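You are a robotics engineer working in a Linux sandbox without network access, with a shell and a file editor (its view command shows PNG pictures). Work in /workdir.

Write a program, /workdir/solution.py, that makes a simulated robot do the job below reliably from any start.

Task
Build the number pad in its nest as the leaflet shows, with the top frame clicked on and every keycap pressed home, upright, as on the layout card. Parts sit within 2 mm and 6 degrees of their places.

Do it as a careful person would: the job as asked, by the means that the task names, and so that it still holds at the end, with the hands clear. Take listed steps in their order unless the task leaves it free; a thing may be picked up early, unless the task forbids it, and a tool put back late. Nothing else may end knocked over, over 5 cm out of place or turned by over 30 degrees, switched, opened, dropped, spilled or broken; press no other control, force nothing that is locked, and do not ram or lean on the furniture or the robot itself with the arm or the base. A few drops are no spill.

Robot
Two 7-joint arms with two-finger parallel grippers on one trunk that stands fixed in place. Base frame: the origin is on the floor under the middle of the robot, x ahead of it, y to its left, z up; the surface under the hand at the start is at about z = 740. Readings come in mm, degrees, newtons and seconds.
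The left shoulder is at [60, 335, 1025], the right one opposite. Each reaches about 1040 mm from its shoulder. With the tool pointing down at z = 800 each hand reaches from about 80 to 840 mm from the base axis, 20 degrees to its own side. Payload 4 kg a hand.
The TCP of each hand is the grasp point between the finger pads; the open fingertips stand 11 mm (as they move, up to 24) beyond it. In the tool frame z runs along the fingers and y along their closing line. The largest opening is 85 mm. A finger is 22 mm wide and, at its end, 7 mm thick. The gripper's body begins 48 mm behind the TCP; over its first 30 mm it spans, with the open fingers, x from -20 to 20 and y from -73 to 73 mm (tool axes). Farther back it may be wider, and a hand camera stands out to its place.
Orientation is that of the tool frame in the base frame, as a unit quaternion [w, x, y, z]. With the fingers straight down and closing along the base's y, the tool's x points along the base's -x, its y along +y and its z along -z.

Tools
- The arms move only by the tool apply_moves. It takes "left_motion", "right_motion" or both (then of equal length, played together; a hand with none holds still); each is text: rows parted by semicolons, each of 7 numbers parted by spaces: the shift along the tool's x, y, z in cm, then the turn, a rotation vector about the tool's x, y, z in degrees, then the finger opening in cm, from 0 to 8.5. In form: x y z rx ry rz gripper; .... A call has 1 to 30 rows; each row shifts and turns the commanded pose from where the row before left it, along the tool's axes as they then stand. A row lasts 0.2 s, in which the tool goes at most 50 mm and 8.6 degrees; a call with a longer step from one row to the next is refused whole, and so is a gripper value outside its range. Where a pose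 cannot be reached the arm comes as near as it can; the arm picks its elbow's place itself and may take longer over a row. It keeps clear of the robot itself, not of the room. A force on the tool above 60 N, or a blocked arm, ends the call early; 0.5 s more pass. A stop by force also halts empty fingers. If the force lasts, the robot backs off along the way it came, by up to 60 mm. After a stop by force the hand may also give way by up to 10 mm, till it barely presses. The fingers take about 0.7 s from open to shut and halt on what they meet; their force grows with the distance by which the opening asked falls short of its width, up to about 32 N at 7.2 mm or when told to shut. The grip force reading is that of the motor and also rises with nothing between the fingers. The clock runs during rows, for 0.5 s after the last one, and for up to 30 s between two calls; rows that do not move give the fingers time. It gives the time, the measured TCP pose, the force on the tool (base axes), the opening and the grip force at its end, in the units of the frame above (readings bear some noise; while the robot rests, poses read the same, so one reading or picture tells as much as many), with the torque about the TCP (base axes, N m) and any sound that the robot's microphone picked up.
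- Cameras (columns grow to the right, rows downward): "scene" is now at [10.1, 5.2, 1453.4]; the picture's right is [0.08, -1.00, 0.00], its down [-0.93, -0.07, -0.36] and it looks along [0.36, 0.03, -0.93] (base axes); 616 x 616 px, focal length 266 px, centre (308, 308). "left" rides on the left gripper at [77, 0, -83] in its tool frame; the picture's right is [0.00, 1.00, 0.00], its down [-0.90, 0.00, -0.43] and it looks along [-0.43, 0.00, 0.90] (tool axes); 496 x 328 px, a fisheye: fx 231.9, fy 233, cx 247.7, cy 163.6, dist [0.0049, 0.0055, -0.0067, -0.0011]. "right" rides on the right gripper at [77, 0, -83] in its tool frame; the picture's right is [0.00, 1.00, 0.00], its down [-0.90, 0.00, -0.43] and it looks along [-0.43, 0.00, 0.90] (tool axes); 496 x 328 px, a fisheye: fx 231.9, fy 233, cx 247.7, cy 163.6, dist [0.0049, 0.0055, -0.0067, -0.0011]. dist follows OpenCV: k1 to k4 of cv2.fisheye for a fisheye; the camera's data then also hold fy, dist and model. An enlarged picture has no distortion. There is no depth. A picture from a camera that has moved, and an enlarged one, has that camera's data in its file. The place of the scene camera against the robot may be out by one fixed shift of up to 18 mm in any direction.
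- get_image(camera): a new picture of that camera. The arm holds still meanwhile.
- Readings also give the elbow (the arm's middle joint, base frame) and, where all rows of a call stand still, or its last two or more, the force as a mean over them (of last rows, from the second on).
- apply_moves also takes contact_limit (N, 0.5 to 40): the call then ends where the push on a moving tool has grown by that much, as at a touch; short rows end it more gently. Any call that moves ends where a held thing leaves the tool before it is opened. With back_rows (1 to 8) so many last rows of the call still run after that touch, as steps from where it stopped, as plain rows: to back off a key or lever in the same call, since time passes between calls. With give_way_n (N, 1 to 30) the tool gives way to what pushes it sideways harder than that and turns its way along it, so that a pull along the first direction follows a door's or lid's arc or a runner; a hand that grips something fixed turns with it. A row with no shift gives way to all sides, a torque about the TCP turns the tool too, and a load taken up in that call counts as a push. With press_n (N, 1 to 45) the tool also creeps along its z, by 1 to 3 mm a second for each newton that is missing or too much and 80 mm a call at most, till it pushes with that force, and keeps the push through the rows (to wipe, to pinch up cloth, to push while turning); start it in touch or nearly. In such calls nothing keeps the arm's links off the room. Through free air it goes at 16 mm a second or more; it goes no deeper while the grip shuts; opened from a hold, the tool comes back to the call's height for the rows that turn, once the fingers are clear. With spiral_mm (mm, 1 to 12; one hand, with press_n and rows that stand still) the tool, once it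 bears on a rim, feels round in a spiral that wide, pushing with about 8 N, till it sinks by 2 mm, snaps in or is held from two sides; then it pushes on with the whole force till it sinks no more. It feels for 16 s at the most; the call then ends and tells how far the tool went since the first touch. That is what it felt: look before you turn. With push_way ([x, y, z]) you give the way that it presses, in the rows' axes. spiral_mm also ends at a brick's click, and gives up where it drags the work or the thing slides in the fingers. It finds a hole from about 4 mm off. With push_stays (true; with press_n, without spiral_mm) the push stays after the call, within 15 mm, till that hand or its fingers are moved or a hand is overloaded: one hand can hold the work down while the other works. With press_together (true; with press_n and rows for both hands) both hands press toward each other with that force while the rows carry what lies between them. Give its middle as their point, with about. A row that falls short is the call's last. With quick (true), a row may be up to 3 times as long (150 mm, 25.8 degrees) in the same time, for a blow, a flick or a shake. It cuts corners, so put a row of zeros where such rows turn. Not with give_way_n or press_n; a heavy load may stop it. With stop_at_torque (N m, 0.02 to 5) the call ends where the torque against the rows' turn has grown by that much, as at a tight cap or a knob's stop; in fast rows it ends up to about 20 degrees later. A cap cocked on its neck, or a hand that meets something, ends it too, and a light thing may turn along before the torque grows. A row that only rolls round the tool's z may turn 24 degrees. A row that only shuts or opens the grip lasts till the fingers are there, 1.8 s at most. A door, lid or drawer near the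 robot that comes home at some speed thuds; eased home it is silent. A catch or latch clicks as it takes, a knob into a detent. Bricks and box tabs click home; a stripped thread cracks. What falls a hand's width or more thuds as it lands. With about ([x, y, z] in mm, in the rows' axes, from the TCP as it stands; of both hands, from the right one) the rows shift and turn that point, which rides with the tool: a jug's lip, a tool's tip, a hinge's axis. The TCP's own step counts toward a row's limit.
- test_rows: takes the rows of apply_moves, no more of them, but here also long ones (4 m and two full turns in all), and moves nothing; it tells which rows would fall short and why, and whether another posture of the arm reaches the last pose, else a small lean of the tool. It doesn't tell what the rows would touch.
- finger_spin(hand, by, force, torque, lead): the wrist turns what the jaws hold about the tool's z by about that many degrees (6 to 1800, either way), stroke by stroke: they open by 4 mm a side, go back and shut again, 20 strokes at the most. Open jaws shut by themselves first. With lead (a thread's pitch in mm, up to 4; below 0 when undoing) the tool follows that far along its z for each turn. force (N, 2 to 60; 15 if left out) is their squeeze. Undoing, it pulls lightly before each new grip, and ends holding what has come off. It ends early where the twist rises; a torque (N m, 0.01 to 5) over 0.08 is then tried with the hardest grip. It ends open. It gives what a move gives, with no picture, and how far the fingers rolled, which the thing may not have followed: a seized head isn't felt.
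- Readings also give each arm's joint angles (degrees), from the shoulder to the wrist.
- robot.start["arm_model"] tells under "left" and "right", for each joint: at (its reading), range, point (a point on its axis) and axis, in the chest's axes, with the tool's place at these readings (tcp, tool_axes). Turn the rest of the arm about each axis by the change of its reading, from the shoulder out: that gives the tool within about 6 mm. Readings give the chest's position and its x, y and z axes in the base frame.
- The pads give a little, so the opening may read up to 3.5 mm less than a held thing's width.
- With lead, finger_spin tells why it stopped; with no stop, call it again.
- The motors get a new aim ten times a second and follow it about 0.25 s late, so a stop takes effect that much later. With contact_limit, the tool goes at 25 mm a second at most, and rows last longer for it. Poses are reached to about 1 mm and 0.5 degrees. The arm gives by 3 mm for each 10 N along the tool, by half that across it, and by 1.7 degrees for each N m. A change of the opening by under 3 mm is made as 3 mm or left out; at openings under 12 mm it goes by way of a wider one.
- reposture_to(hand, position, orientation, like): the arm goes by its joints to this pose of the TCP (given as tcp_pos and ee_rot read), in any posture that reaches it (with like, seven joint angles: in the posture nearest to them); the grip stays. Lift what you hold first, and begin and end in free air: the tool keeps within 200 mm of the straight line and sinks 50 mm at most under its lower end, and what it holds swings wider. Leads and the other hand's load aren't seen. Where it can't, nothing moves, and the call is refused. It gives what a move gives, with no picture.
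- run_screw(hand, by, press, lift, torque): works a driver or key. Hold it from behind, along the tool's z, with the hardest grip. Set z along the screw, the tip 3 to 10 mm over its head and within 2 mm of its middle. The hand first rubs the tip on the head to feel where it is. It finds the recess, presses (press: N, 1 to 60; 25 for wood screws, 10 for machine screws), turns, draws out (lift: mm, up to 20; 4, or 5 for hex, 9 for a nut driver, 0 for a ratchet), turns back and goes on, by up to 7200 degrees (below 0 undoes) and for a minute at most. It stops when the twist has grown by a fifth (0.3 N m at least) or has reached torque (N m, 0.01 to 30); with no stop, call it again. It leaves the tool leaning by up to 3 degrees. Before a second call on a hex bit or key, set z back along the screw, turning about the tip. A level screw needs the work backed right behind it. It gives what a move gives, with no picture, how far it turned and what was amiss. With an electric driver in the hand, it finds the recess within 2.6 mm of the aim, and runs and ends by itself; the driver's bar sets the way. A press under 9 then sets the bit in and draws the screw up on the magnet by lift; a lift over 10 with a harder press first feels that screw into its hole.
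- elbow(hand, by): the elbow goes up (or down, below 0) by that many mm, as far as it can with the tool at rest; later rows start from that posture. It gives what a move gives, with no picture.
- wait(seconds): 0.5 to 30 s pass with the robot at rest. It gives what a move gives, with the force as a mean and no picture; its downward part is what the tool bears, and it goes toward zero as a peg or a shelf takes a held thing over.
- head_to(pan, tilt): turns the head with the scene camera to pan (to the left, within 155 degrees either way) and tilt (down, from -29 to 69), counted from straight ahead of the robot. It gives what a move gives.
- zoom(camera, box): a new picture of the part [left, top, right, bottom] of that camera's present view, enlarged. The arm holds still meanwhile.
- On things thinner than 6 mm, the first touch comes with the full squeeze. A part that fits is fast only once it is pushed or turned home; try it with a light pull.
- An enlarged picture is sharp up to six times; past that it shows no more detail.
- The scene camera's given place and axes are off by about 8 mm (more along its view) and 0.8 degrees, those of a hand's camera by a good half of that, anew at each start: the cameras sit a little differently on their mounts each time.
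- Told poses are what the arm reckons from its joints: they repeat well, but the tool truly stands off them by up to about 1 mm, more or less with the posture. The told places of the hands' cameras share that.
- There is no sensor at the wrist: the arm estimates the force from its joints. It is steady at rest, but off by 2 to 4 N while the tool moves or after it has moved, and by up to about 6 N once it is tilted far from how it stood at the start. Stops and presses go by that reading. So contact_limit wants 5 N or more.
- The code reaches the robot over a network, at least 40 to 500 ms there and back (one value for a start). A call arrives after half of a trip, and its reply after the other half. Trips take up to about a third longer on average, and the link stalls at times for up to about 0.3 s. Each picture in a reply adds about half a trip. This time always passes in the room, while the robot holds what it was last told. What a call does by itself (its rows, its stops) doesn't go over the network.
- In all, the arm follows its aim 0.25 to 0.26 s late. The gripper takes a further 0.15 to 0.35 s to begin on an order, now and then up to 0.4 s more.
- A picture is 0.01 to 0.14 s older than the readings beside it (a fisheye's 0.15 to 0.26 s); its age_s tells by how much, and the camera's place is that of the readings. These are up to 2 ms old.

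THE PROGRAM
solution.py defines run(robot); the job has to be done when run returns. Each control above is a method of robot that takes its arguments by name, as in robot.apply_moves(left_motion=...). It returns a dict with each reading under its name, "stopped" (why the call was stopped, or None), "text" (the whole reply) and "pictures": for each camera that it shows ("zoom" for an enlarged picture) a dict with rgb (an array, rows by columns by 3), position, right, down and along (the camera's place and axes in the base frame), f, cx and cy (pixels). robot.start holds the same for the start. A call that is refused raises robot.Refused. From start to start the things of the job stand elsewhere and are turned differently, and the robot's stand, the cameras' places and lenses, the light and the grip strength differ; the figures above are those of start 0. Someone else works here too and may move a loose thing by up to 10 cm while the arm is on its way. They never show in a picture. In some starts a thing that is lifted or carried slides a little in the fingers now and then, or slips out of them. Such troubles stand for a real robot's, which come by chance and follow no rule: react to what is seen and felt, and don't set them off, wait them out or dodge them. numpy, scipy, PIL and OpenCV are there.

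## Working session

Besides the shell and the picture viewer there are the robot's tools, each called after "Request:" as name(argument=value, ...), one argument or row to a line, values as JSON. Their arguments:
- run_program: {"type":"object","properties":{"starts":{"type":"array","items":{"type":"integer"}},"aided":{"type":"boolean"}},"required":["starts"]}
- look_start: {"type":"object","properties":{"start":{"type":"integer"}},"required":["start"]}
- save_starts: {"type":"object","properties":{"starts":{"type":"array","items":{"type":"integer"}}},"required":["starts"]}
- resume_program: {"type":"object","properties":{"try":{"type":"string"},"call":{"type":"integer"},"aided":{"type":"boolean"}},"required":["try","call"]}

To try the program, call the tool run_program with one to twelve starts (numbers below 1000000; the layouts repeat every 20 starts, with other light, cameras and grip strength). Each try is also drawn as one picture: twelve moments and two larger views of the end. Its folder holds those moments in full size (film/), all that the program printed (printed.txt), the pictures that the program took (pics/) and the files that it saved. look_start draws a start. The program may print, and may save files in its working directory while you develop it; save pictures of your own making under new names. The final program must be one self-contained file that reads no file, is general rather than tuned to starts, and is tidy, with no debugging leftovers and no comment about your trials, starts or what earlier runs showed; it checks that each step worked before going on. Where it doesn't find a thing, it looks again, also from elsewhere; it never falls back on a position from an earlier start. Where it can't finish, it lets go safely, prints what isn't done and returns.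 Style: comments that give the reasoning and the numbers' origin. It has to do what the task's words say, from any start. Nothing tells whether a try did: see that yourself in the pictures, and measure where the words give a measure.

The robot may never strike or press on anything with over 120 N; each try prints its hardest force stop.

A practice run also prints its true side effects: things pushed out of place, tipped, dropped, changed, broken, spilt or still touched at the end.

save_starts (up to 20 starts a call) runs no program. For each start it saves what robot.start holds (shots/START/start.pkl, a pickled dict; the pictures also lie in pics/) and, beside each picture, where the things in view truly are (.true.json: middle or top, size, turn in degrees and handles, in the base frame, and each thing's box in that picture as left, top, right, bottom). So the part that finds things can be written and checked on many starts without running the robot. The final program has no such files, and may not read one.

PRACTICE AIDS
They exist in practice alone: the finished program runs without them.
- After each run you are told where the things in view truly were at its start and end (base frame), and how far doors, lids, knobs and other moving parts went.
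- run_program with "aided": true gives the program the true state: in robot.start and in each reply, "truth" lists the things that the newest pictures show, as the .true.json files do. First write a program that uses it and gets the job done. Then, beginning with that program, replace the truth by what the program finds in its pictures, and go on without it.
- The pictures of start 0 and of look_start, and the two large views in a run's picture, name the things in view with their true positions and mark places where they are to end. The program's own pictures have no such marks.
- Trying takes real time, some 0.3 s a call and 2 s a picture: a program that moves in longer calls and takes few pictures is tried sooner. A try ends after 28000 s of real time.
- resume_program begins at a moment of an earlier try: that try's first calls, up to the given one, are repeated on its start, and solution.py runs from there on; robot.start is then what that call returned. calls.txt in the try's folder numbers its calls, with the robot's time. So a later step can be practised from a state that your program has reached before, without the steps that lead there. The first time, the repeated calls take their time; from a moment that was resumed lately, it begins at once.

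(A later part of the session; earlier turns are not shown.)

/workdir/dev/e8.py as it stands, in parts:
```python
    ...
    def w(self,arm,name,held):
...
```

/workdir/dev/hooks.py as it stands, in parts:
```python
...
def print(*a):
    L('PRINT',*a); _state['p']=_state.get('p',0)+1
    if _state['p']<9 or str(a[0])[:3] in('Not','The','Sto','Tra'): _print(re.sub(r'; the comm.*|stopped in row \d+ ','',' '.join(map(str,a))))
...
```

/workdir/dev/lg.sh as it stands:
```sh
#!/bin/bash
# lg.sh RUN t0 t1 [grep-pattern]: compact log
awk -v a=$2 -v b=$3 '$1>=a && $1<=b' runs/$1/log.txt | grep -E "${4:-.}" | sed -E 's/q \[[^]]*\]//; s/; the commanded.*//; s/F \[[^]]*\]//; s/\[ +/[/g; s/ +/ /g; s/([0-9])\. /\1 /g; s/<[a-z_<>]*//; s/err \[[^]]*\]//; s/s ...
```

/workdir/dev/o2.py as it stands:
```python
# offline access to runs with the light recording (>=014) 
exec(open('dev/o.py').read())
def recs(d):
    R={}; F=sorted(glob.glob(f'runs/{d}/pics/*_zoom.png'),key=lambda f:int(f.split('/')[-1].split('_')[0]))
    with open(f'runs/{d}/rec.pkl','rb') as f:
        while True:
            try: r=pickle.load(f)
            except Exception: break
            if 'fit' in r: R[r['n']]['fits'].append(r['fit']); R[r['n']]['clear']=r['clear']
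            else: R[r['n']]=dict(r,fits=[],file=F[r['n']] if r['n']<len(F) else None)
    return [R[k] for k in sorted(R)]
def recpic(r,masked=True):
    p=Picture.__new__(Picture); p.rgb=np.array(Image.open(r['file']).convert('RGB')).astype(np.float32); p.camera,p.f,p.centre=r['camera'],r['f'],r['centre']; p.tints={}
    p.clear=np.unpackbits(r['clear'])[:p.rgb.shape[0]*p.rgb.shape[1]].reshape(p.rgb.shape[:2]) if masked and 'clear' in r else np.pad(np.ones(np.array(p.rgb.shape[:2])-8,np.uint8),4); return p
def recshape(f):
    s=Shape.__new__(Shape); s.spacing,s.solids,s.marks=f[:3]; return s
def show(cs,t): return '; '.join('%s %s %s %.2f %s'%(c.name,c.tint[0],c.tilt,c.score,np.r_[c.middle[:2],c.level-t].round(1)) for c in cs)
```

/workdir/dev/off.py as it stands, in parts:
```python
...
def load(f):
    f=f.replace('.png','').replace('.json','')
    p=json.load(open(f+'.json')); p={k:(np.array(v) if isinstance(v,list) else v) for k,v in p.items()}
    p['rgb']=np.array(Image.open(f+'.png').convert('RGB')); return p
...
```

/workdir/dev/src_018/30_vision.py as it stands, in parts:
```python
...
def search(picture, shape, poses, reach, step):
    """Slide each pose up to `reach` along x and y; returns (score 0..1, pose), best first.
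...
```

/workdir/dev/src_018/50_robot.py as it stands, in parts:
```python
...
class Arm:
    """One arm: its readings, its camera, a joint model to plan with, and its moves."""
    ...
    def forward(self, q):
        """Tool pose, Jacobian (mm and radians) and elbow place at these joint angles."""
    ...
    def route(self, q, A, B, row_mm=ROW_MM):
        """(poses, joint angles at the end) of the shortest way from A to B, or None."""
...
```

Request:
run_program(
  starts=[52,53,54,57],
  aided=true,
)

```text
start 52: the program ran to its end; ended at 1404 s after 894 calls; force stops 0; side effects: none; picture: runs/019_start52/film.png
truly, at the start (base frame, mm): green membrane middle [488.0, 312.0, 757.0], turned -105.0 degrees; blue dome sheet middle [466.0, 227.0, 759.0], turned -105.0 degrees; top frame middle [511.0, 397.0, 761.0], turned -105.0 degrees; seven keycap middle [638.0, -64.0, 749.0], turned 23.0 degrees; eight keycap middle [631.0, 75.0, 749.0], turned 168.0 degrees; nine keycap middle [383.0, 11.0, 749.0], turned -12.0 degrees; four keycap middle [603.0, -158.0, 749.0], turned 135.0 degrees; five keycap middle [560.0, -291.0, 749.0], turned 3.0 degrees; six keycap middle [391.0, -50.0, 749.0], turned -1.0 degrees; one keycap middle [605.0, 180.0, 749.0], turned -36.0 degrees; two keycap middle [587.0, -110.0, 749.0], turned 134.0 degrees; three keycap middle [498.0, -253.0, 749.0], turned 39.0 degrees; zero keycap middle [359.0, -116.0, 749.0], turned 24.0 degrees; delete keycap middle [333.0, -67.0, 749.0], turned -116.0 degrees; enter keycap middle [402.0, -257.0, 749.0], turned -102.0 degrees; parts rest middle [488.0, 312.0, 748.0], turned -105.0 degrees
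truly, at the end (base frame, mm): green membrane middle [510.0, 75.0, 755.0], turned -90.0 degrees; blue dome sheet middle [510.0, 75.0, 758.0], turned -90.0 degrees; top frame middle [510.0, 75.0, 766.0], turned -90.0 degrees; seven keycap middle [531.0, 94.0, 772.0], turned -89.0 degrees; eight keycap middle [531.0, 75.0, 772.0], turned -90.0 degrees; nine keycap middle [531.0, 56.0, 772.0], turned -90.0 degrees; four keycap middle [512.0, 94.0, 772.0], turned -90.0 degrees; five keycap middle [512.0, 75.0, 772.0], turned -91.0 degrees; six keycap middle [512.0, 56.0, 772.0], turned -90.0 degrees; one keycap middle [493.0, 94.0, 772.0], turned -90.0 degrees; two keycap middle [493.0, 75.0, 772.0], turned -90.0 degrees; three keycap middle [493.0, 56.0, 772.0], turned -89.0 degrees; zero keycap middle [474.0, 94.0, 772.0], turned -90.0 degrees; delete keycap middle [474.0, 75.0, 772.0], turned -90.0 degrees; enter keycap middle [474.0, 56.0, 772.0], turned -91.0 degrees; yellow connector box middle [390.0, -520.0, 748.0], turned -87.0 degrees
key 7: the cap is not in the fingers
key 9: the cap is not in the fingers
key 4: the cap is not in the fingers
key 5: the cap is not in the fingers
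key 6: the cap is not in the fingers
key 1: the cap is not in the fingers
key 2: the cap is not in the fingers
key 3: the cap is not in the fingers
The number pad is built.

start 53: the program ran to its end; ended at 1702 s after 958 calls; force stops 0; side effects: none; picture: runs/019_start53/film.png
truly, at the start (base frame, mm): green membrane middle [549.0, 235.0, 757.0], turned -59.0 degrees; blue dome sheet middle [594.0, 160.0, 759.0], turned -59.0 degrees; top frame middle [503.0, 311.0, 761.0], turned -59.0 degrees; seven keycap middle [609.0, -119.0, 749.0], turned -133.0 degrees; eight keycap middle [335.0, -17.0, 749.0], turned 42.0 degrees; nine keycap middle [622.0, -180.0, 749.0], turned 105.0 degrees; four keycap middle [384.0, -249.0, 749.0], turned -174.0 degrees; five keycap middle [386.0, -43.0, 749.0], turned 91.0 degrees; six keycap middle [673.0, -35.0, 749.0], turned 121.0 degrees; one keycap middle [626.0, -225.0, 749.0], turned -109.0 degrees; two keycap middle [359.0, 69.0, 749.0], turned 102.0 degrees; three keycap middle [462.0, -378.0, 749.0], turned -23.0 degrees; zero keycap middle [624.0, -265.0, 749.0], turned -78.0 degrees; delete keycap middle [446.0, 69.0, 749.0], turned -155.0 degrees; enter keycap middle [608.0, -314.0, 749.0], turned -117.0 degrees; bottom case middle [510.0, -25.0, 758.0], turned -90.0 degrees
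truly, at the end (base frame, mm): green membrane middle [510.0, -25.0, 755.0], turned -90.0 degrees; blue dome sheet middle [510.0, -25.0, 758.0], turned -90.0 degrees; top frame middle [510.0, -25.0, 766.0], turned -90.0 degrees; seven keycap middle [531.0, -6.0, 772.0], turned -90.0 degrees; eight keycap middle [531.0, -25.0, 772.0], turned -90.0 degrees; nine keycap middle [531.0, -44.0, 772.0], turned -90.0 degrees; four keycap middle [512.0, -6.0, 772.0], turned -90.0 degrees; five keycap middle [512.0, -25.0, 772.0], turned -90.0 degrees; six keycap middle [512.0, -44.0, 772.0], turned -90.0 degrees; one keycap middle [493.0, -6.0, 772.0], turned -89.0 degrees; two keycap middle [493.0, -25.0, 772.0], turned -90.0 degrees; three keycap middle [493.0, -44.0, 772.0], turned -90.0 degrees; zero keycap middle [474.0, -6.0, 772.0], turned -90.0 degrees; delete keycap middle [474.0, -25.0, 772.0], turned -90.0 degrees; enter keycap middle [371.0, -152.0, 749.0], turned -122.0 degrees; keycap carrier middle [510.0, -240.0, 745.0], turned -90.0 degrees
key 9: the cap is not in the fingers
key 9: the cap is not in the fingers
key 4: the cap is not in the fingers
key 5: the cap is not in the fingers
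key 6: the cap is not in the fingers
key 1: the cap is not in the fingers
key 2: the cap is not in the fingers
key 3: the cap is not in the fingers

start 54: the program ran to its end; ended at 1081 s after 759 calls; force stops 0; side effects: np nine on the floor; picture: runs/019_start54/film.png
truly, at the start (base frame, mm): green membrane middle [471.0, 240.0, 757.0], turned -94.0 degrees; blue dome sheet middle [465.0, 152.0, 759.0], turned -94.0 degrees; top frame middle [477.0, 328.0, 761.0], turned -94.0 degrees; seven keycap middle [555.0, -196.0, 749.0], turned 99.0 degrees; eight keycap middle [323.0, -68.0, 749.0], turned -86.0 degrees; nine keycap middle [334.0, 62.0, 749.0], turned -55.0 degrees; four keycap middle [546.0, 46.0, 749.0], turned 160.0 degrees; five keycap middle [304.0, -118.0, 749.0], turned 51.0 degrees; six keycap middle [476.0, -356.0, 749.0], turned -54.0 degrees; one keycap middle [435.0, -132.0, 749.0], turned 135.0 degrees; two keycap middle [563.0, -5.0, 749.0], turned 105.0 degrees; three keycap middle [573.0, -94.0, 749.0], turned -11.0 degrees; zero keycap middle [516.0, -117.0, 749.0], turned 145.0 degrees; delete keycap middle [385.0, -119.0, 749.0], turned 24.0 degrees; enter keycap middle [314.0, -188.0, 749.0], turned -115.0 degrees; parts rest middle [471.0, 240.0, 748.0], turned -94.0 degrees
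truly, at the end (base frame, mm): green membrane middle [461.0, -25.0, 755.0], turned -90.0 degrees; blue dome sheet middle [460.0, -25.0, 758.0], turned -90.0 degrees; top frame middle [460.0, -25.0, 766.0], turned -90.0 degrees; seven keycap middle [481.0, -6.0, 772.0], turned -91.0 degrees; eight keycap middle [481.0, -25.0, 772.0], turned -90.0 degrees; nine keycap middle [410.0, 73.0, 8.0], turned -162.0 degrees; four keycap middle [546.0, 46.0, 749.0], turned 160.0 degrees; five keycap middle [304.0, -118.0, 749.0], turned 51.0 degrees; six keycap middle [476.0, -356.0, 749.0], turned -54.0 degrees; one keycap middle [435.0, -132.0, 749.0], turned 135.0 degrees; two keycap middle [563.0, -5.0, 749.0], turned 105.0 degrees; three keycap middle [573.0, -94.0, 749.0], turned -11.0 degrees; zero keycap middle [516.0, -117.0, 749.0], turned 145.0 degrees; delete keycap middle [385.0, -119.0, 749.0], turned 24.0 degrees; enter keycap middle [314.0, -188.0, 749.0], turned -115.0 degrees; blue plug middle [309.0, 577.0, 746.0], turned -180.0 degrees
key 9: the cap is not in the fingers
key 9: not found
key 9: not found
key 9: not found
key 9: not found
key 9: not found
key 9: not found
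key 9: not found
Stopped: gave up on key 9
Not done: 9, 4, 5, 6, 1, 2, 3, 0, DEL, ENT

start 57: the program ran to its end; ended at 1701 s after 1146 calls; force stops 0; side effects: np enter is still touched; picture: runs/019_start57/film.png
truly, at the start (base frame, mm): green membrane middle [483.0, 330.0, 757.0], turned -99.0 degrees; blue dome sheet middle [469.0, 243.0, 759.0], turned -99.0 degrees; top frame middle [496.0, 417.0, 761.0], turned -99.0 degrees; seven keycap middle [619.0, -87.0, 749.0], turned -153.0 degrees; eight keycap middle [620.0, -273.0, 749.0], turned 114.0 degrees; nine keycap middle [622.0, -3.0, 749.0], turned 104.0 degrees; four keycap middle [364.0, 102.0, 749.0], turned 94.0 degrees; five keycap middle [427.0, -27.0, 749.0], turned 151.0 degrees; six keycap middle [598.0, 47.0, 749.0], turned -139.0 degrees; one keycap middle [418.0, -204.0, 749.0], turned -101.0 degrees; two keycap middle [611.0, -142.0, 749.0], turned 123.0 degrees; three keycap middle [413.0, 149.0, 749.0], turned -131.0 degrees; zero keycap middle [556.0, -16.0, 749.0], turned -49.0 degrees; delete keycap middle [404.0, 22.0, 749.0], turned -59.0 degrees; enter keycap middle [584.0, 192.0, 749.0], turned 62.0 degrees; parts rest middle [483.0, 330.0, 748.0], turned -99.0 degrees
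truly, at the end (base frame, mm): green membrane middle [511.0, 76.0, 755.0], turned -90.0 degrees; blue dome sheet middle [511.0, 76.0, 758.0], turned -90.0 degrees; top frame middle [510.0, 76.0, 766.0], turned -90.0 degrees; seven keycap middle [531.0, 95.0, 772.0], turned -91.0 degrees; eight keycap middle [531.0, 76.0, 772.0], turned -89.0 degrees; nine keycap middle [531.0, 57.0, 772.0], turned -90.0 degrees; four keycap middle [512.0, 95.0, 772.0], turned -89.0 degrees; five keycap middle [512.0, 76.0, 772.0], turned -90.0 degrees; six keycap middle [512.0, 57.0, 772.0], turned -90.0 degrees; one keycap middle [493.0, 95.0, 772.0], turned -90.0 degrees; two keycap middle [493.0, 76.0, 772.0], turned -89.0 degrees; three keycap middle [493.0, 57.0, 772.0], turned -90.0 degrees; zero keycap middle [474.0, 94.0, 772.0], turned -90.0 degrees; delete keycap middle [474.0, 75.0, 772.0], turned -89.0 degrees; enter keycap middle [474.0, 56.0, 781.0], turned -90.0 degrees; bottom case middle [510.0, 76.0, 758.0], turned -90.0 degrees
key 7: the cap is not in the fingers
key 9: the cap is not in the fingers
key 9: the cap is not in the fingers
key 4: the cap is not in the fingers
key 4: the cap is not in the fingers
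key 5: the cap is not in the fingers
key 5: the right arm fell short
key 5: the cap is not in the fingers
```

```bash
cd /workdir; W=200 dev/lg.sh 019_start54 150 215 | cut -c1-200 | tail -32; for s in 52 53 57; do echo == $s; grep -E "CHAOS|PRINT|COMB|RET fit_key True" runs/019_start$s/log.txt | sed -E 's/ +/ /g' | grep -v "not in the fingers" | cut -c1-90 | tr '\n' '|'; echo; done
```

```text
 177.1 r rise [480.2 -25.6 825.4] yaw 90  open 0.0/27N 
 177.1 RET press True 
 177.1 RET fit_key True 
 177.1 == fit_key 9
 179.6 r go [333.9 62 825.2] yaw 125  open 30.0/0N 
 179.6 CAPS 0.1s 9 w 0 1.22 [333.7 62.1 0 ] #32
 181.2 r go [334.1 61.8 794.9] yaw 125  open 30.0/0N 
 183.0 r lower [333.3 61.5 777.1] yaw 125  open 30.0/0N 
 184.4 r set_grip [333.3 61.5 777.2] yaw 125 open 16.0/6N 
 186.1 r rise [333.9 62.2 825.7] yaw 125  open 16.0/6N 
 186.1 CHAOS 9 D 64 row 3 6 [-23.32 12.66 85.99]
 189.5 r fit_key3<_run_code [481.4 -44.5 825.1] yaw 90 open 14.8/0N heard: thud, thud
 190.7 r go [480.7 -44.5 816.1] yaw 90  open 14.8/0N 
 190.7 PRINT key 9: the cap is not in the fingers
 191.6 r rise3 [481.1 -44.1 825.6] yaw 90  open 14.8/0N 
 191.6 == fit_key 9
 192.8 r go [481 -44.5 834.9] yaw 90  open 0.0/27N 
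 192.8 RET in_holes set()  #33
 199.5 r park [400.3 -450 999.8] yaw -45  open 0.0/28N 
 199.5 CAPS 0.1s  #35
 199.5 CAPS 0.4s 4 w 0 1.22 [547.4 45.9 0 ]; 2 w 0 1.19 [564.4 -6 0 ] #36
 199.5 CAPS 0.7s 1 w 0 1.23 [434.9 -130.8 0 ]; 0 w 0 1.21 [515.7 -117.1 0 ]; 5 w 0 1.21 [303 -116.2 -0 ]; DEL r 0 1.16 [383.9 -118.4 -0 ]; ENT g 0 1.01 [313.2 -186.1 -0 ] #37
 199.5 CAPS 0.7s 1 w 0 1.23 [434.8 -130.9 0 ]; 0 w 0 1.20 [515.7 -117.1 0 ]; 2 w 0 1.18 [564.5 -6 0 ]; 3 w 0 1.17 [573.7 -94.7 0 ] #38
 199.5 CAPS 0.2s 6 w 0 1.20 [474.8 -354.5 -0 ] #39
 199.5 CAPS 0.2s 6 w 0 1.21 [474.8 -354.4 0 ] #40
 199.5 CAPS 0.1s  #41
 199.5 CAPS 0.2s  #42
 199.5 CAPS 0.0s  #43
 207.4 r go [430.5 -24.4 869.6] yaw -0  open 85.0/0N 
 207.4 CAPS 0.2s 4 w 0 1.26 [546.5 45.7 -0 ] #44
 211.2 r go [460.7 5.1 869.7] yaw -90  open 85.0/0N 
 211.2 CAPS 0.1s DEL r 0 1.05 [385 -119.1 -0 ] #45
== 52
 149.3 CHAOS 7 D 66 row 9 15 [ 55.42 -31.96 85.99]| 271.4 RET fit_key True | 305.8 RET fit_key True | 315.4 CHAOS 9 D 82 row 5 11 [-45.85 -38.83 85.99]| 452.3 RET fit_key True | 467.1 CHAOS 4 D 75 row 12 18 [ 25.4 -47.85 86.08]| 601.0 RET fit_key True | 618.0 CHAOS 5 D 88 row 9 13 [ 11.35 -76.44 86.01]| 664.0 RET fit_key True | 673.4 CHAOS 6 D 43 row 8 12 [-25.19 -42.76 86.07]| 740.3 RET fit_key True | 755.2 CHAOS 1 D 88 row 3 8 [39.56 61.67 86.02]| 841.3 RET fit_key True | 851.5 CHAOS 2 D 89 row 10 18 [ 18.21 -70.88 86.04]| 928.5 RET fit_key True | 953.8 CHAOS 3 D 31 row 14 17 [-16.83 -48.01 85.99]|1021.2 RET fit_key True |1031.3 CHAOS 0 D 36 row 12 15 [-48.71 -3.56 86.02]|1119.6 RET fit_key True |1129.3 CHAOS DEL D 41 row 4 6 [-50.76 -14.06 86. ]|1248.2 RET fit_key True |1258.1 CHAOS ENT D 39 row 6 8 [-41.03 -41.42 86.02]|1278.4 PRINT key ENT: not where it was|1399.3 RET fit_key True |1403.9 PRINT The number pad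 is built.|
== 53
 182.9 RET fit_key True | 216.5 RET fit_key True | 228.5 CHAOS 9 D 83 row 10 21 [ 64.89 -83.15 86.05]| 402.3 RET fit_key True | 412.9 CHAOS 4 D 35 row 10 12 [-4.19 7.86 86. ]| 590.4 RET fit_key True | 601.2 CHAOS 5 D 58 row 12 23 [-52.38 -8.4 86.11]| 757.6 RET fit_key True | 774.1 CHAOS 6 D 92 row 11 27 [ 91.51 -14.11 86.28]| 930.7 RET fit_key True | 947.3 CHAOS 1 D 41 row 5 7 [-6.08 0.79 86.01]|1068.6 RET fit_key True |1098.5 CHAOS 2 D 36 row 16 22 [-45.61 20.1 86.04]|1175.8 RET fit_key True |1186.8 CHAOS 3 D 59 row 7 10 [-21.59 -74.8 86. ]|1294.7 RET fit_key True |1305.4 CHAOS 0 D 59 row 6 8 [-25.34 0.06 86.01]|1454.2 RET fit_key True |1464.5 CHAOS DEL D 17 row 7 9 [-37.8 5.9 86. ]|1536.6 PRINT key DEL: the fingers met something|1662.4 RET fit_key True |1677.1 CHAOS ENT D 44 row 6 8 [-26.44 -38.14 86.01]|1700.8 PRINT File "solution.py", line 1407, in fit_key|
== 57
 237.5 RET fit_key True | 271.1 RET fit_key True | 280.5 CHAOS 9 D 46 row 12 21 [ 55.44 -40.59 86. ]| 527.0 RET fit_key True | 554.7 CHAOS 4 D 41 row 16 23 [-35.24 21.46 86.02]| 643.9 RET fit_key True | 689.0 PRINT key 5: the right arm fell short| 780.8 CHAOS 5 D 16 row 19 22 [ -6.45 -11.36 86. ]| 866.6 RET fit_key True | 876.1 CHAOS 6 D 42 row 3 7 [ 38.08 -22.64 86.01]| 958.3 RET fit_key True | 967.5 CHAOS 1 D 99 row 5 8 [-32.8 -44.91 86.03]|1091.2 RET fit_key True |1101.1 CHAOS 2 D 35 row 15 19 [ -0.83 -30. 86. ]|1182.8 RET fit_key True |1196.7 CHAOS 3 D 93 row 1 6 [-71.92 47.16 86.05]|1255.4 RET fit_key True |1264.2 CHAOS 0 D 53 row 8 12 [-61.02 -8.57 86. ]|1421.4 RET fit_key True |1430.0 CHAOS DEL D 66 row 1 5 [-79.69 -32.82 86.03]|1578.1 RET fit_key True |1607.2 CHAOS ENT D 64 row 12 20 [ 2.24 27.19 86.01]|1701.4 PRINT eturn ins(self,arm,name,held)|
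```

View /workdir/runs/019_start54/film.png

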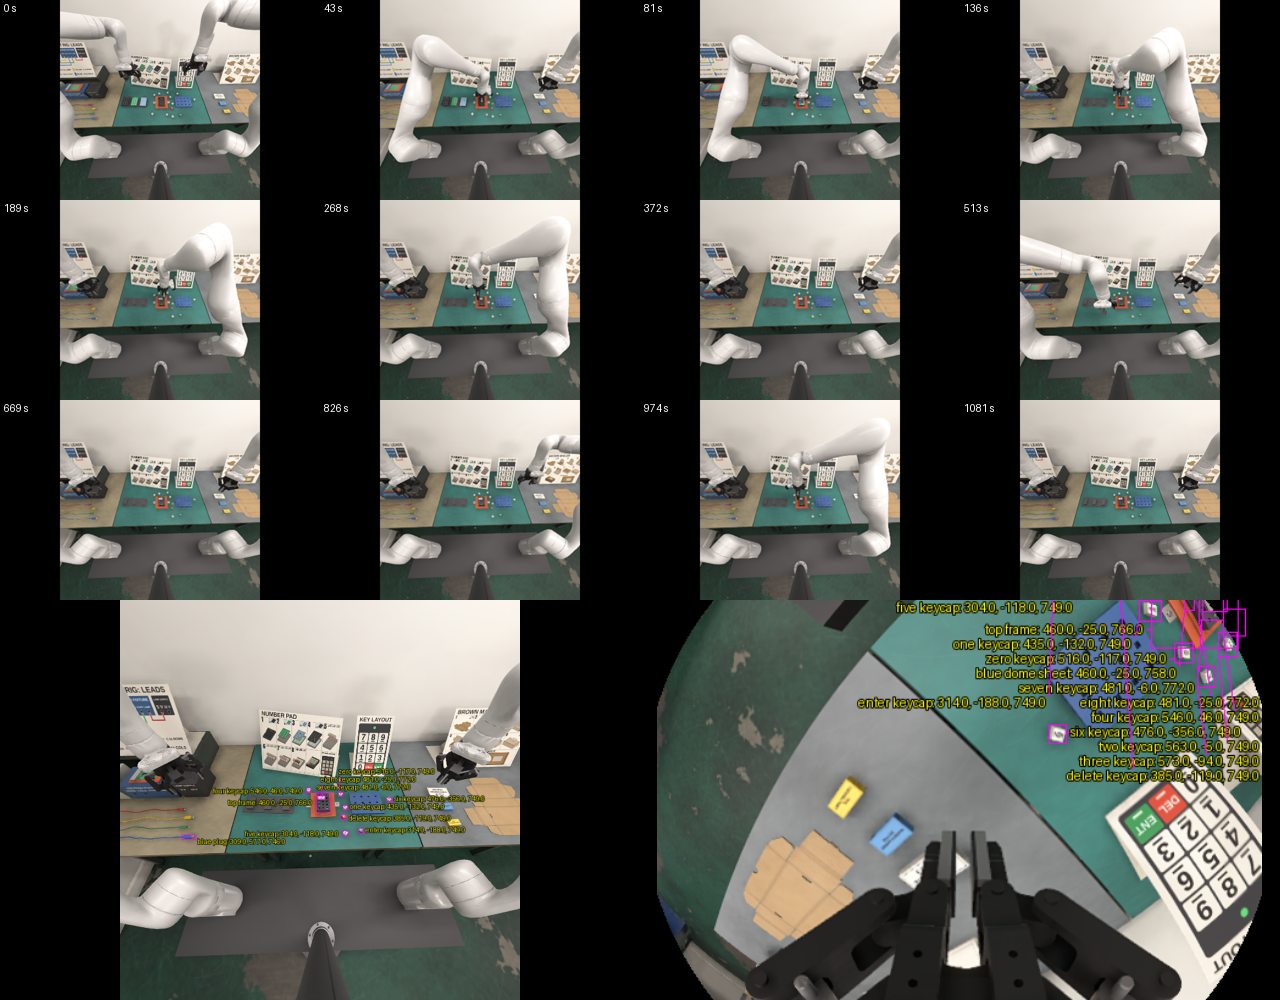

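```bash
cd /workdir; cat > dev/drops.py <<'E'
import glob,re,sys,numpy as np
for d in sorted(glob.glob('runs/%s_start*'%sys.argv[1])):
    L=open(d+'/log.txt').read().split('\n'); nest=None
    for i,l in enumerate(L):
        if 'refit_nest' in l and 'FIT' in l and nest is None: nest=np.array(l.split('[')[1].split(']')[0].split()[:2],float)
        if 'CHAOS' in l:
            seq=[]
            for j in range(i+1,len(L)):
                if 'RET fit_key True' in L[j]: break
                if 'PIC' in L[j] and 'view_cap<approach' in L[j]:
                    m=re.search(r'CAPS \S+ (\S+) (\w) (\S+) (\S+) \[([^]]*)\]',L[j+1])
                    if m:
                        p=np.array(m[5].split(),float); s='%s/%s(%d,%d,%d)'%(m[1] if m[1]!='None' else '',m[3],*(p[:2]-nest),round(p[2]))
                        if float(m[4])<.8: s+='?'+m[4]
                        seq.append(s)
                    else: seq.append('-')
                if 'COMB' in L[j]: seq.append(L[j].split(None,1)[1])
            print(d[-2:],l.split()[0],l.split()[2],np.array(l.split('[')[1].split(']')[0].split()[:2],float).round(),' '.join(seq)[:170])
E
python3 dev/drops.py 019; W=200 dev/lg.sh 019_start57 660 700 | tail -24
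```

```text
52 149.3 7 [ 55. -32.] /97(177,-53,0) /97(-130,0,0) /48(-127,0,0) 7/0(-128,0,0)
52 315.4 9 [-46. -39.] /180(-8,-126,0) /180(-128,2,0) /97(-128,2,0) /48(-127,1,0) 9/0(-128,1,0)
52 467.1 4 [ 25. -48.] /180(46,-90,0) /180(-129,2,0) /97(-126,3,0) /48(-128,1,0) 4/0(-128,0,0)
52 618.0 5 [ 11. -76.] 5/0(13,-86,0)
52 673.4 6 [-25. -43.] 6/0(-30,-49,8) 6/0(-128,0,0)
52 755.2 1 [40. 62.] /97(28,79,4) /48(-126,-1,0) 1/0(-128,0,0)
52 851.5 2 [ 18. -71.] /48(31,-77,0) 2/0(-127,1,0)
52 953.8 3 [-17. -48.] /48(-20,-49,7) 3/0(-128,0,0)
52 1031.3 0 [-49.  -4.] /97(-97,-118,0) /48(-126,2,0) 0/0(-127,0,0)
52 1129.3 DEL [-51. -14.] /None(-79,-22,0)?0.63 /None(-79,-22,0)?0.55 /97(-126,0,0) /48(-128,0,0) DEL/0(-128,0,0)
52 1258.1 ENT [-41. -41.] - /180(2,-55,7)?0.73 /180(-129,2,0) /97(-129,2,0)?0.77 /48(-128,0,0) ENT/0(-128,0,0)
53 228.5 9 [ 65. -83.] /180(97,-73,0) /180(105,-147,0) /180(-172,27,0) /97(-174,28,0) /48(-172,26,0) 9/0(-172,27,0)
53 412.9 4 [-4.  8.] /180(-24,-102,0) /180(-172,29,0) /97(-171,30,0) /48(-170,27,0) 4/0(-171,28,0) 4/0(-171,27,0)
53 601.2 5 [-52.  -8.] 2/0(-151,94,0) /180(-172,29,0) /97(-174,26,0) /48(-171,29,0) 5/0(-170,27,0)
53 774.1 6 [ 92. -14.] /180(108,-45,0) /180(-172,29,0) /97(-169,30,0) /48(-170,28,0) 6/0(-171,27,0)
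53 947.3 1 [-6.  1.] /97(-132,30,0) /48(-173,27,0) 1/0(-173,27,0)
53 1098.5 2 [-46.  20.] /48(-44,20,30) 2/0(-171,27,0)
53 1186.8 3 [-22. -75.] /97(-42,-128,2)?0.78 /48(-170,28,0) 3/0(-172,27,0)
53 1305.4 0 [-25.   0.] /180(-147,31,0) /180(-172,27,0)?0.76 /97(-171,26,0) /48(-172,26,0) 0/0(-172,28,0)
53 1464.5 DEL [-38.   6.] /None(-40,-1,37)?0.52 /None(-34,3,23)?0.39 /None(-41,0,30)?0.00 /None(-39,2,32)?0.50 /None(-37,-1,29)?0.46 /None(-35,3,20)?0.51 /None(-35,-5,23)?0.40 /None(-38,-3,34)?0.4
53 1677.1 ENT [-26. -38.] /97(-137,-129,0)?0.79
54 186.1 9 [-23.  13.] COMB False COMB False COMB False COMB False COMB False COMB False COMB False COMB False COMB False COMB False COMB False COMB False COMB False COMB False COMB False
57 280.5 9 [ 55. -41.] /48(40,-103,0) /180(20,-81,0) /180(-113,-161,0)?0.78 /97(-113,-161,0)?0.76 /48(-112,-160,0) 9/0(-112,-160,0) 0/0(-148,-104,0) /180(-113,-160,0)?0.79 /97(-114,-161,0)?0.77
57 554.7 4 [-35.  21.] /48(-37,18,26) /48(-104,-145,0) 4/0(-113,-159,0)
57 780.8 5 [ -6. -11.] /97(-1,-28,31) /48(-111,-161,0) 5/0(-112,-159,0)
57 876.1 6 [ 38. -23.] /97(-32,-116,0) /48(-113,-162,0) 6/0(-112,-159,0)
57 967.5 1 [-33. -45.] /180(-35,-110,0) /180(-113,-160,0)?0.77 /97(-113,-161,0)?0.78 /48(-112,-160,0) 1/0(-113,-159,0)
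57 1101.1 2 [ -1. -30.] /97(-22,-82,0)?0.75 /48(-112,-159,0) 2/0(-113,-158,0)
57 1196.7 3 [-72.  47.] /48(-186,-8,0) 3/0(-112,-160,0)
57 1264.2 0 [-61.  -9.] /97(-101,-1,0) /48(-111,-159,0) 0/0(-112,-160,0) /97(-164,-22,0) /48(-112,-159,0) 0/0(-113,-160,0)
57 1430.0 DEL [-80. -33.] /48(-133,33,0) /180(-151,0,0) /180(-113,-160,0) /97(-113,-160,0) /48(-113,-161,0) DEL/0(-112,-159,0)
57 1607.2 ENT [ 2. 27.] /97(5,58,6)?0.70 /48(-124,-158,0) ENT/0(-110,-160,0)
 661.3 CAPS 0.3s 6 w 0 1.22 [599 47.5 0 ]; 2 w 0 1.19 [613.2 -140.9 0 ] #115
 661.3 CAPS 0.2s 1 w 0 1.21 [419 -203.5 -0 ] #116
 661.3 CAPS 0.2s None w 180 0.63 [617.8 -142.3 -0 ] #117
 673.1 r go [416.8 -51.1 826.6] yaw 56  open 29.9/0N 
 673.1 CAPS 0.1s None w 97 0.86 [416.3 -51.1 -0 ] #118
 674.6 r go [416 -51.8 793.6] yaw 54  open 29.9/0N 
 676.5 r lower [416.7 -51 776.3] yaw 54  open 29.9/0N 
 677.8 r set_grip [416.7 -51.1 776.5] yaw 54 open 18.0/5N 
 679.4 r rise [416.3 -51.3 826.9] yaw 54  open 18.0/4N 
 686.3 r travel [382.6 -77.2 825.8] yaw 148  open 18.0/6N 
 687.2 r go [382.7 -76.9 826 ] yaw 148  open 18.0/5N 
 688.1 r go [382.7 -76.9 826 ] yaw 148  open 18.0/5N 
 689.0 r go [382.7 -76.9 826 ] yaw 148  open 18.0/5N 
 689.0 PRINT key 5: the right arm fell short
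 693.8 r lower3 [382.7 -76.9 826 ] yaw 148  open 18.0/5N 
 695.1 r set_grip3 [382.7 -76.9 826 ] yaw 148 open 28.6/0N 
 695.1 == fit_key 5
 696.9 r reset_posture [383.2 -76.5 1000.5] yaw 148  open 28.6/0N 
 696.9 CAPS 0.2s 3 w 0 1.22 [411.3 147.6 -0 ] #120
 696.9 CAPS 0.3s 6 w 0 1.21 [599 47.5 0 ]; ENT g 0 1.06 [583.1 192.7 -0 ] #121
 696.9 CAPS 0.3s 0 w 0 1.15 [361.6 -29.7 -0 ]; DEL r 0 1.15 [403.6 21.8 -0 ]; None w 97 0.90 [429 -115.5 -0 ] #122
 696.9 CAPS 0.3s 6 w 0 1.22 [599 47.5 0 ]; 2 w 0 1.19 [613.2 -140.9 0 ] #123
 696.9 CAPS 0.2s 1 w 0 1.21 [419 -203.5 -0 ] #124
 696.9 CAPS 0.2s None w 180 0.63 [617.8 -142.3 -0 ] #125
```

```bash
cd /workdir; awk '$1>=656 && $1<=697' runs/019_start57/log.txt | grep -v "PIC\|CAPS" | sed -E 's/ +/ /g' | cut -c1-230; grep -n "68[67]\.\|693\.8" runs/019_start57/calls.txt | cut -c1-400 | head; python3 -c "
import pickle;d=pickle.load(open('shots/0/start.pkl','rb'));print(d['arm_model']['right']['range'])"
```

```text
 661.3 r park<use<clear_hands [ 399.7 -450.5 999.2] yaw -45 err [-0.3 -0.5 -0.8] open 13.9/0N F [0. 1. 1.] q [-18 10 2 104 0 66 155] 
 673.1 r go<travel<approach [416.8 -51.1 826.6] yaw 56 err [0.32 0.08 0.5 ] open 29.9/0N F [-0. -1. 1.] q [ 64 40 39 104 -32 48 -133] 
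 674.6 r go<travel<pick_cap [416. -51.8 793.6] yaw 54 err [-0.25 -0.65 0. ] open 29.9/0N F [ 0. -1. 1.] q [ 62 43 37 106 -36 44 -132] 
 676.5 r lower<pick_cap<fit_key [416.7 -51. 776.3] yaw 54 err [0.45 0.15 0.7 ] open 29.9/0N F [ 0. -0. 1.] q [ 61 44 36 106 -38 42 -130] 
 677.8 r set_grip<grip_cap<pick_cap [416.7 -51.1 776.5] yaw 54 open 18.0/5N F [-0. -0. 2.] q [ 61 44 36 106 -38 42 -130] 
 679.4 r rise<pick_cap<fit_key [416.3 -51.3 826.9] yaw 54 err [-0.06 -0.19 0.8 ] open 18.0/4N F [ 0. -0. -0.] q [ 64 40 40 104 -33 48 -134] 
 686.3 r travel<set_down<fit_key [382.6 -77.2 825.8] yaw 148 err [ 5.98 4.63 -0.3 ] open 18.0/6N F [ 1. -3. -1.] q [102 119 136 134 -92 101 -9] 
 687.2 r go<travel<set_down [382.7 -76.9 826. ] yaw 148 err [ 6.08 4.93 46.54] open 18.0/5N F [ 1. -3. -1.] q [102 119 136 134 -92 101 -9] 
 688.1 r go<travel<set_down [382.7 -76.9 826. ] yaw 148 err [ 6.08 4.93 46.54] open 18.0/5N F [ 1. -3. -1.] q [102 119 136 134 -92 101 -9] 
 689.0 r go<travel<set_down [382.7 -76.9 826. ] yaw 148 err [ 6.08 4.93 46.54] open 18.0/5N F [ 1. -3. -1.] q [102 119 136 134 -92 101 -9] 
 689.0 PRINT key 5: the right arm fell short
 693.8 r lower<let_go<w3 [382.7 -76.9 826. ] yaw 148 err [ 0. 0. 59.9] open 18.0/5N F [ 1. -3. -1.] q [102 119 136 134 -92 101 -9] 
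 695.1 r set_grip<let_go<w3 [382.7 -76.9 826. ] yaw 148 open 28.6/0N F [ 1. -3. -1.] q [102 119 136 134 -92 101 -9] 
 695.1 == fit_key 5
 696.9 r reset_posture<park<use [ 383.2 -76.5 1000.5] yaw 148 err [0.5 0.4 0.5] open 28.6/0N F [ 1. -3. -2.] q [102 90 144 122 -71 95 1] 
465:465 686.3 s apply_moves
466:466 687.2 s apply_moves
469:469 693.8 s apply_moves
1141:1141 1693.8 s apply_moves
[[-175.0, 175.0], [-126.0, 126.0], [-175.0, 175.0], [2.0, 145.0], [-175.0, 175.0], [-117.0, 117.0], [-175.0, 175.0]]
```

```bash
cd /workdir; W=200 dev/lg.sh 019_start53 1464 1665 "CAPS|PRINT|lower|set_grip" | cut -c1-150 | grep -v "CAPS.*s *#" | head -60
```

```text
1471.0 PRINT key DEL: the cap is not in the fingers
1477.4 CAPS 0.1s None r None 0.30 [467.5 -25.4 30.7]
1477.4 CAPS 0.1s None r None 0.28 [467.6 -25.7 29.9]
1477.4 CAPS 0.1s None r None 0.00 [467.6 -28 30 ]
1477.4 CAPS 0.3s None r None 0.49 [471.5 -24.2 29.8]
1477.4 CAPS 0.0s 
1477.4 CAPS 0.2s ENT g 0 0.97 [606.3 -314.2 -0 ]
1486.7 CAPS 0.1s None r None 0.52 [470.3 -26 37.3]
1495.1 CAPS 0.1s None r None 0.39 [475.9 -20.9 23.1]
1499.1 CAPS 0.1s None r None 0.00 [469 -25.1 30 ]
1503.0 CAPS 0.1s None r None 0.50 [470.8 -22.6 32.3]
1508.3 l lower [466.5 -24 803 ] yaw 18  open 36.8/1N 
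1509.8 l set_grip [466.3 -23.8 803.9] yaw 18 open 22.1/2N 
1511.3 PRINT key DEL: the cap is not in the fingers
1514.6 CAPS 0.1s None r None 0.39 [470.5 -23.8 29.8]
1514.6 CAPS 0.1s None r None 0.41 [470.7 -23.7 29.7]
1514.6 CAPS 0.1s None r None 0.00 [467.2 -28.2 30 ]
1514.6 CAPS 0.4s None r None 0.39 [474 -27.5 30.4]
1514.6 CAPS 0.0s 
1514.6 CAPS 0.2s ENT g 0 0.96 [606.4 -314.1 -0 ]
1524.1 CAPS 0.1s None r None 0.46 [473 -25.7 29.4]
1532.2 CAPS 0.1s None r None 0.51 [475.4 -21.2 19.5]
1536.6 l lower [472.2 -25.5 803.2] yaw 49  open 35.5/0N  4 (left hand): TOUCH
1536.6 PRINT key DEL: the fingers met something
1541.1 CAPS 0.1s None r None 0.40 [471 -24.2 29.5]
1541.1 CAPS 0.1s None r None 0.40 [471.2 -24.2 29.2]
1541.1 CAPS 0.1s None r None 0.00 [467.4 -28.4 30 ]
1541.1 CAPS 0.3s None r None 0.39 [470.6 -24.2 29.7]
1541.1 CAPS 0.0s 
1541.1 CAPS 0.2s ENT g 0 0.97 [606.4 -314.2 -0 ]
1550.3 CAPS 0.1s None r None 0.40 [475.6 -30.2 22.6]
1559.1 CAPS 0.1s None r None 0.43 [472.4 -28.2 33.5]
1562.6 CAPS 0.1s None r None 0.00 [469.7 -28.5 30 ]
1566.3 CAPS 0.1s None r None 0.46 [472 -20.2 24.5]
1570.4 l lower [471.7 -20.2 803.4] yaw 93  open 35.5/0N  5 (left hand): TOUCH
1573.0 l set_grip [471.8 -20.3 804.4] yaw 93 open 22.1/0N 
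1574.6 l set_grip [472.3 -20.3 804.3] yaw 93 open 21.1/6N 
1582.6 l lower [338.3 3 779.5] yaw -5  open 20.8/5N 
1584.1 l set_grip [338.3 3 779.5] yaw -5 open 33.3/0N 
1587.5 CAPS 0.1s None r 97 0.87 [329.5 11 -0 ]
1590.0 CAPS 0.1s None r 97 0.85 [329.2 11.1 -0 ]
1594.1 l lower [329.2 10.7 775.6] yaw -6  open 30.1/0N 
1595.6 l set_grip [329.2 10.8 775.7] yaw -6 open 17.9/5N 
1604.4 l lower [340.1 23.7 768.6] yaw 85  open 17.9/6N 
1606.0 l set_grip [340.1 23.8 768.6] yaw 85 open 30.4/0N 
1610.6 CAPS 0.1s None r 48 1.19 [338.8 3.3 -0 ]
1613.0 CAPS 0.1s None r 48 1.19 [338.7 3.5 -0 ]
1617.0 l lower [339 3.8 775.6] yaw 86  open 30.4/0N 
1618.5 l set_grip [338.9 4 775.4] yaw 86 open 17.9/17N 
1626.0 l lower [339.4 22 768.4] yaw 85  open 17.9/9N 
1627.5 l set_grip [340.3 22.1 768.6] yaw 86 open 30.4/0N 
1632.1 CAPS 0.1s DEL r 0 1.18 [339.4 4.1 -0 ]
1634.5 CAPS 0.1s DEL r 0 1.21 [339.2 4.1 -0 ]
1638.6 l lower [339.2 4.7 777.3] yaw 87  open 30.4/0N 
1640.1 l set_grip [339.3 4.6 777.5] yaw 87 open 16.0/6N 
1649.9 l lower [473.7 -24.8 804.9] yaw 90  open 16.0/6N  7 (left hand): TOUCH
1652.5 l set_grip [473.7 -24.8 804.9] yaw 90 open 24.8/0N 
```

```bash
cd /workdir; sed -n 1,25p dev/a16.py | cut -c1-220; sed -n 463,466p runs/019_start57/calls.txt; ls runs/019_start57
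```

```text
# offline planning check for all layouts
exec(open('dev/o2.py').read())
class R: pass
def job(s):
    r=R(); r.start=pickle.load(open(f'shots/{s}/start.pkl','rb')); j=Job(r)
    T=json.load(open(f'shots/{s}/pics/000_scene.true.json'))['things']; D={t['name']:t for t in T}
    p=Picture(r.start['pictures']['scene'])
    for cam in('left','right'):
        for t in json.load(open(f'shots/{s}/pics/000_{cam}.true.json'))['things']: D.setdefault(t['name'],t)
    if 'keycap carrier' in D: c=np.array(D['keycap carrier']['centre'])+[0,215,0]
    else: c=search(p,NEST,[flat(480,0,740)],300,3)[0][1][:3,3]
    j.nest=flat(c[0],c[1],740)
    seen=search(p,NEST,[j.nest],45,3)[0][1]; p.camera=pose(j.nest[:3,3]-seen[:3,3])@p.camera
    j.mat=Mat(p,j.nest)
    for a in j.arms:
        a.nest=j.nest; q=a.route(a.joints,a.tool,a.parking)[1]; x,y,z,w=Rotation.from_matrix(a.parking[:3,:3]).as_quat()
        a.readings=dict(a.readings); a.readings[a.side+'_joint angles']=q; a.readings[a.side+'_tcp_pos']=a.parking[:3,3]; a.readings[a.side+'_ee_rot']=[w,x,y,z]; a.reset_posture=lambda:None
    return j,D
NAMES=dict(zip('seven eight nine four five six one two three zero delete enter'.split(),KEYS))
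def kind(t,cap):
    if t.release is None: return t.arm.side[0]
    return t.arm.side[0]+'(%d>%d,lean%d,w%d)'%(cap.tilt,tilt_of(t.release),tilt_of(t.grasp@DOWN),t.width)
if sys.argv[0].endswith('a16.py'):
  for s in range(20):
    j,D=job(s); caps=[]; t0=time.time()
463 677.8 s apply_moves
464 679.4 s apply_moves
465 686.3 s apply_moves
466 687.2 s apply_moves
calls.txt
film
film.png
log.txt
pics
printed.txt
rec.pkl
solution.py
```

```bash
cd /workdir; cat > dev/a23.py <<'E'
exec(open('dev/o2.py').read())
import re
class R: pass
r=R(); r.start=pickle.load(open('shots/0/start.pkl','rb')); arms={s[0]:Arm(r,s) for s in('left','right')}
rows=[]
for d in sorted(glob.glob('runs/*_start*')):
    if d[5:8] not in sys.argv[1:]: continue
    prev={}
    for l in open(d+'/log.txt'):
        m=re.match(r'\s*([\d.]+)\s+([lr]) (\S+) .* q \[([^]]*)\]',l)
        if not m: continue
        a=arms[m[2]]; q=np.array(m[4].split(),float); q0=prev.get(m[2]); prev[m[2]]=q
        if 'reset_posture' in m[3]: prev[m[2]]=None; continue
        if q0 is None or np.abs(q-q0).max()<25: continue
        A,B=a.forward(q0)[0],a.forward(q)[0]; w=a.route(q0,A,B)
        rows.append((d[5:],m[1],m[2],m[3][:26],q0,q,None if w is None else w[1],a.forward(q)[2],None if w is None else a.forward(w[1])[2]))
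pickle.dump(rows,open('/tmp/rows.pkl','wb'))
e=np.array([np.linalg.norm(r[7]-r[8]) for r in rows if r[6] is not None]); print(len(rows),len(e),np.percentile(e,[50,90,99,100]))
z=np.array([r[7][2] for r in rows]); print('elbow z',np.percentile(z,[0,.2,1,5,50]))
for r in sorted(rows,key=lambda r:r[7][2])[:10]: print(*r[:4],r[4].astype(int),r[5].astype(int),None if r[6] is None else r[6].astype(int),r[7].astype(int),None if r[8] is None else r[8].astype(int))
print()
for r in sorted([r for r in rows if r[6] is not None],key=lambda r:-np.linalg.norm(r[7]-r[8]))[:8]: print(*r[:4],r[4].astype(int),r[5].astype(int),r[6].astype(int),r[7].astype(int),r[8].astype(int))
E
python3 dev/a23.py 014 016 018 019 | sed -E 's/\[ +/[/g; s/ +/ /g'
```

```text
1400 1399 [2.64 32.37 121.17 485.57]
elbow z [816.97 1045.82 1132.36 1214.37 1334.6 ]
019_start57 686.3 r travel<set_down<fit_key [64 40 40 104 -33 48 -134] [102 119 136 134 -92 101 -9] [106 48 58 134 8 0 -99] [0 31 816] [-22 -21 1299]
019_start52 1190.2 r travel<set_down<fit_key [16 73 -85 87 73 86 84] [-21 90 -88 117 91 39 0] [-21 89 -87 116 90 38 0] [448 -491 1031] [448 -491 1033]
019_start52 1210.5 r travel<set_down<fit_key [16 69 -78 87 68 80 0] [-20 88 -87 117 90 39 0] [-19 86 -85 117 89 37 0] [450 -484 1045] [450 -484 1053]
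019_start53 1250.9 r travel<set_down<fit_key [9 60 -74 104 62 69 -96] [-30 88 -87 130 95 39 -8] [-29 87 -86 130 95 38 -8] [418 -550 1045] [418 -549 1049]
019_start53 694.1 l travel<set_down<fit_key [9 59 -74 106 62 68 -98] [-33 88 -87 132 96 38 -6] [-32 87 -86 132 96 36 -6] [406 568 1045] [405 568 1052]
019_start53 715.8 l travel<set_down<fit_key [7 64 -80 106 67 74 -11] [-32 87 -86 131 95 37 -6] [-31 85 -84 131 94 35 -6] [409 562 1053] [409 561 1061]
019_start53 340.2 r travel<set_down<fit_key [10 57 -71 105 60 66 -103] [-32 86 -84 131 96 34 -7] [-31 85 -83 131 96 32 -7] [409 -561 1060] [409 -561 1065]
019_start53 362.3 r travel<set_down<fit_key [8 62 -78 105 65 72 -13] [-30 84 -83 130 95 33 -8] [-29 82 -81 130 94 31 -8] [416 -548 1075] [415 -547 1083]
016_start48 196.0 l move<travel<set_down [8 54 -65 101 56 63 -94] [-33 81 -81 128 93 30 -6] [-32 79 -79 128 92 28 -6] [401 564 1096] [401 562 1106]
016_start48 579.1 l go<travel<approach [-69 58 -110 102 54 100 92] [20 81 -87 39 82 96 160] [19 80 -85 39 80 95 160] [453 198 1096] [452 199 1100]

019_start57 686.3 r travel<set_down<fit_key [64 40 40 104 -33 48 -134] [102 119 136 134 -92 101 -9] [106 48 58 134 8 0 -99] [0 31 816] [-22 -21 1299]
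019_start53 984.7 l travel<set_down<fit_key [41 36 -6 102 5 42 -8] [49 57 -53 133 98 89 -168] [126 57 61 135 9 -3 -90] [295 70 1258] [-145 35 1244]
019_start53 1227.6 r travel<set_down<fit_key [29 34 8 105 -7 41 -103] [58 49 -39 131 96 76 -169] [127 57 61 133 26 0 -108] [232 -66 1303] [-150 -38 1243]
019_start52 213.6 r travel<set_down<fit_key [60 42 14 90 -12 50 -30] [59 48 -29 118 98 66 -156] [117 58 59 120 -1 3 -76] [225 -66 1308] [-101 -4 1237]
014_start35 534.1 l park<use<clear_hands [68 65 -13 39 12 77 -115] [-80 50 -113 114 45 91 93] [-70 2 -51 114 2 64 153] [101 646 1299] [57 347 1445]
016_start48 176.4 l travel<set_down<fit_key [63 38 25 100 -21 46 0] [60 45 -24 129 96 64 -167] [117 58 60 131 -28 0 -52] [212 76 1324] [-100 7 1242]
018_start42 684.3 r travel<set_down<fit_key [54 43 15 86 -13 52 15] [62 45 -25 126 97 63 -162] [119 57 59 128 -24 0 -53] [204 -71 1324] [-109 -15 1247]
019_start52 888.2 l travel<set_down<fit_key [51 52 33 74 -29 63 15] [54 45 -28 136 96 67 -174] [112 54 55 138 -50 -6 -31] [238 94 1324] [-66 10 1267]
```

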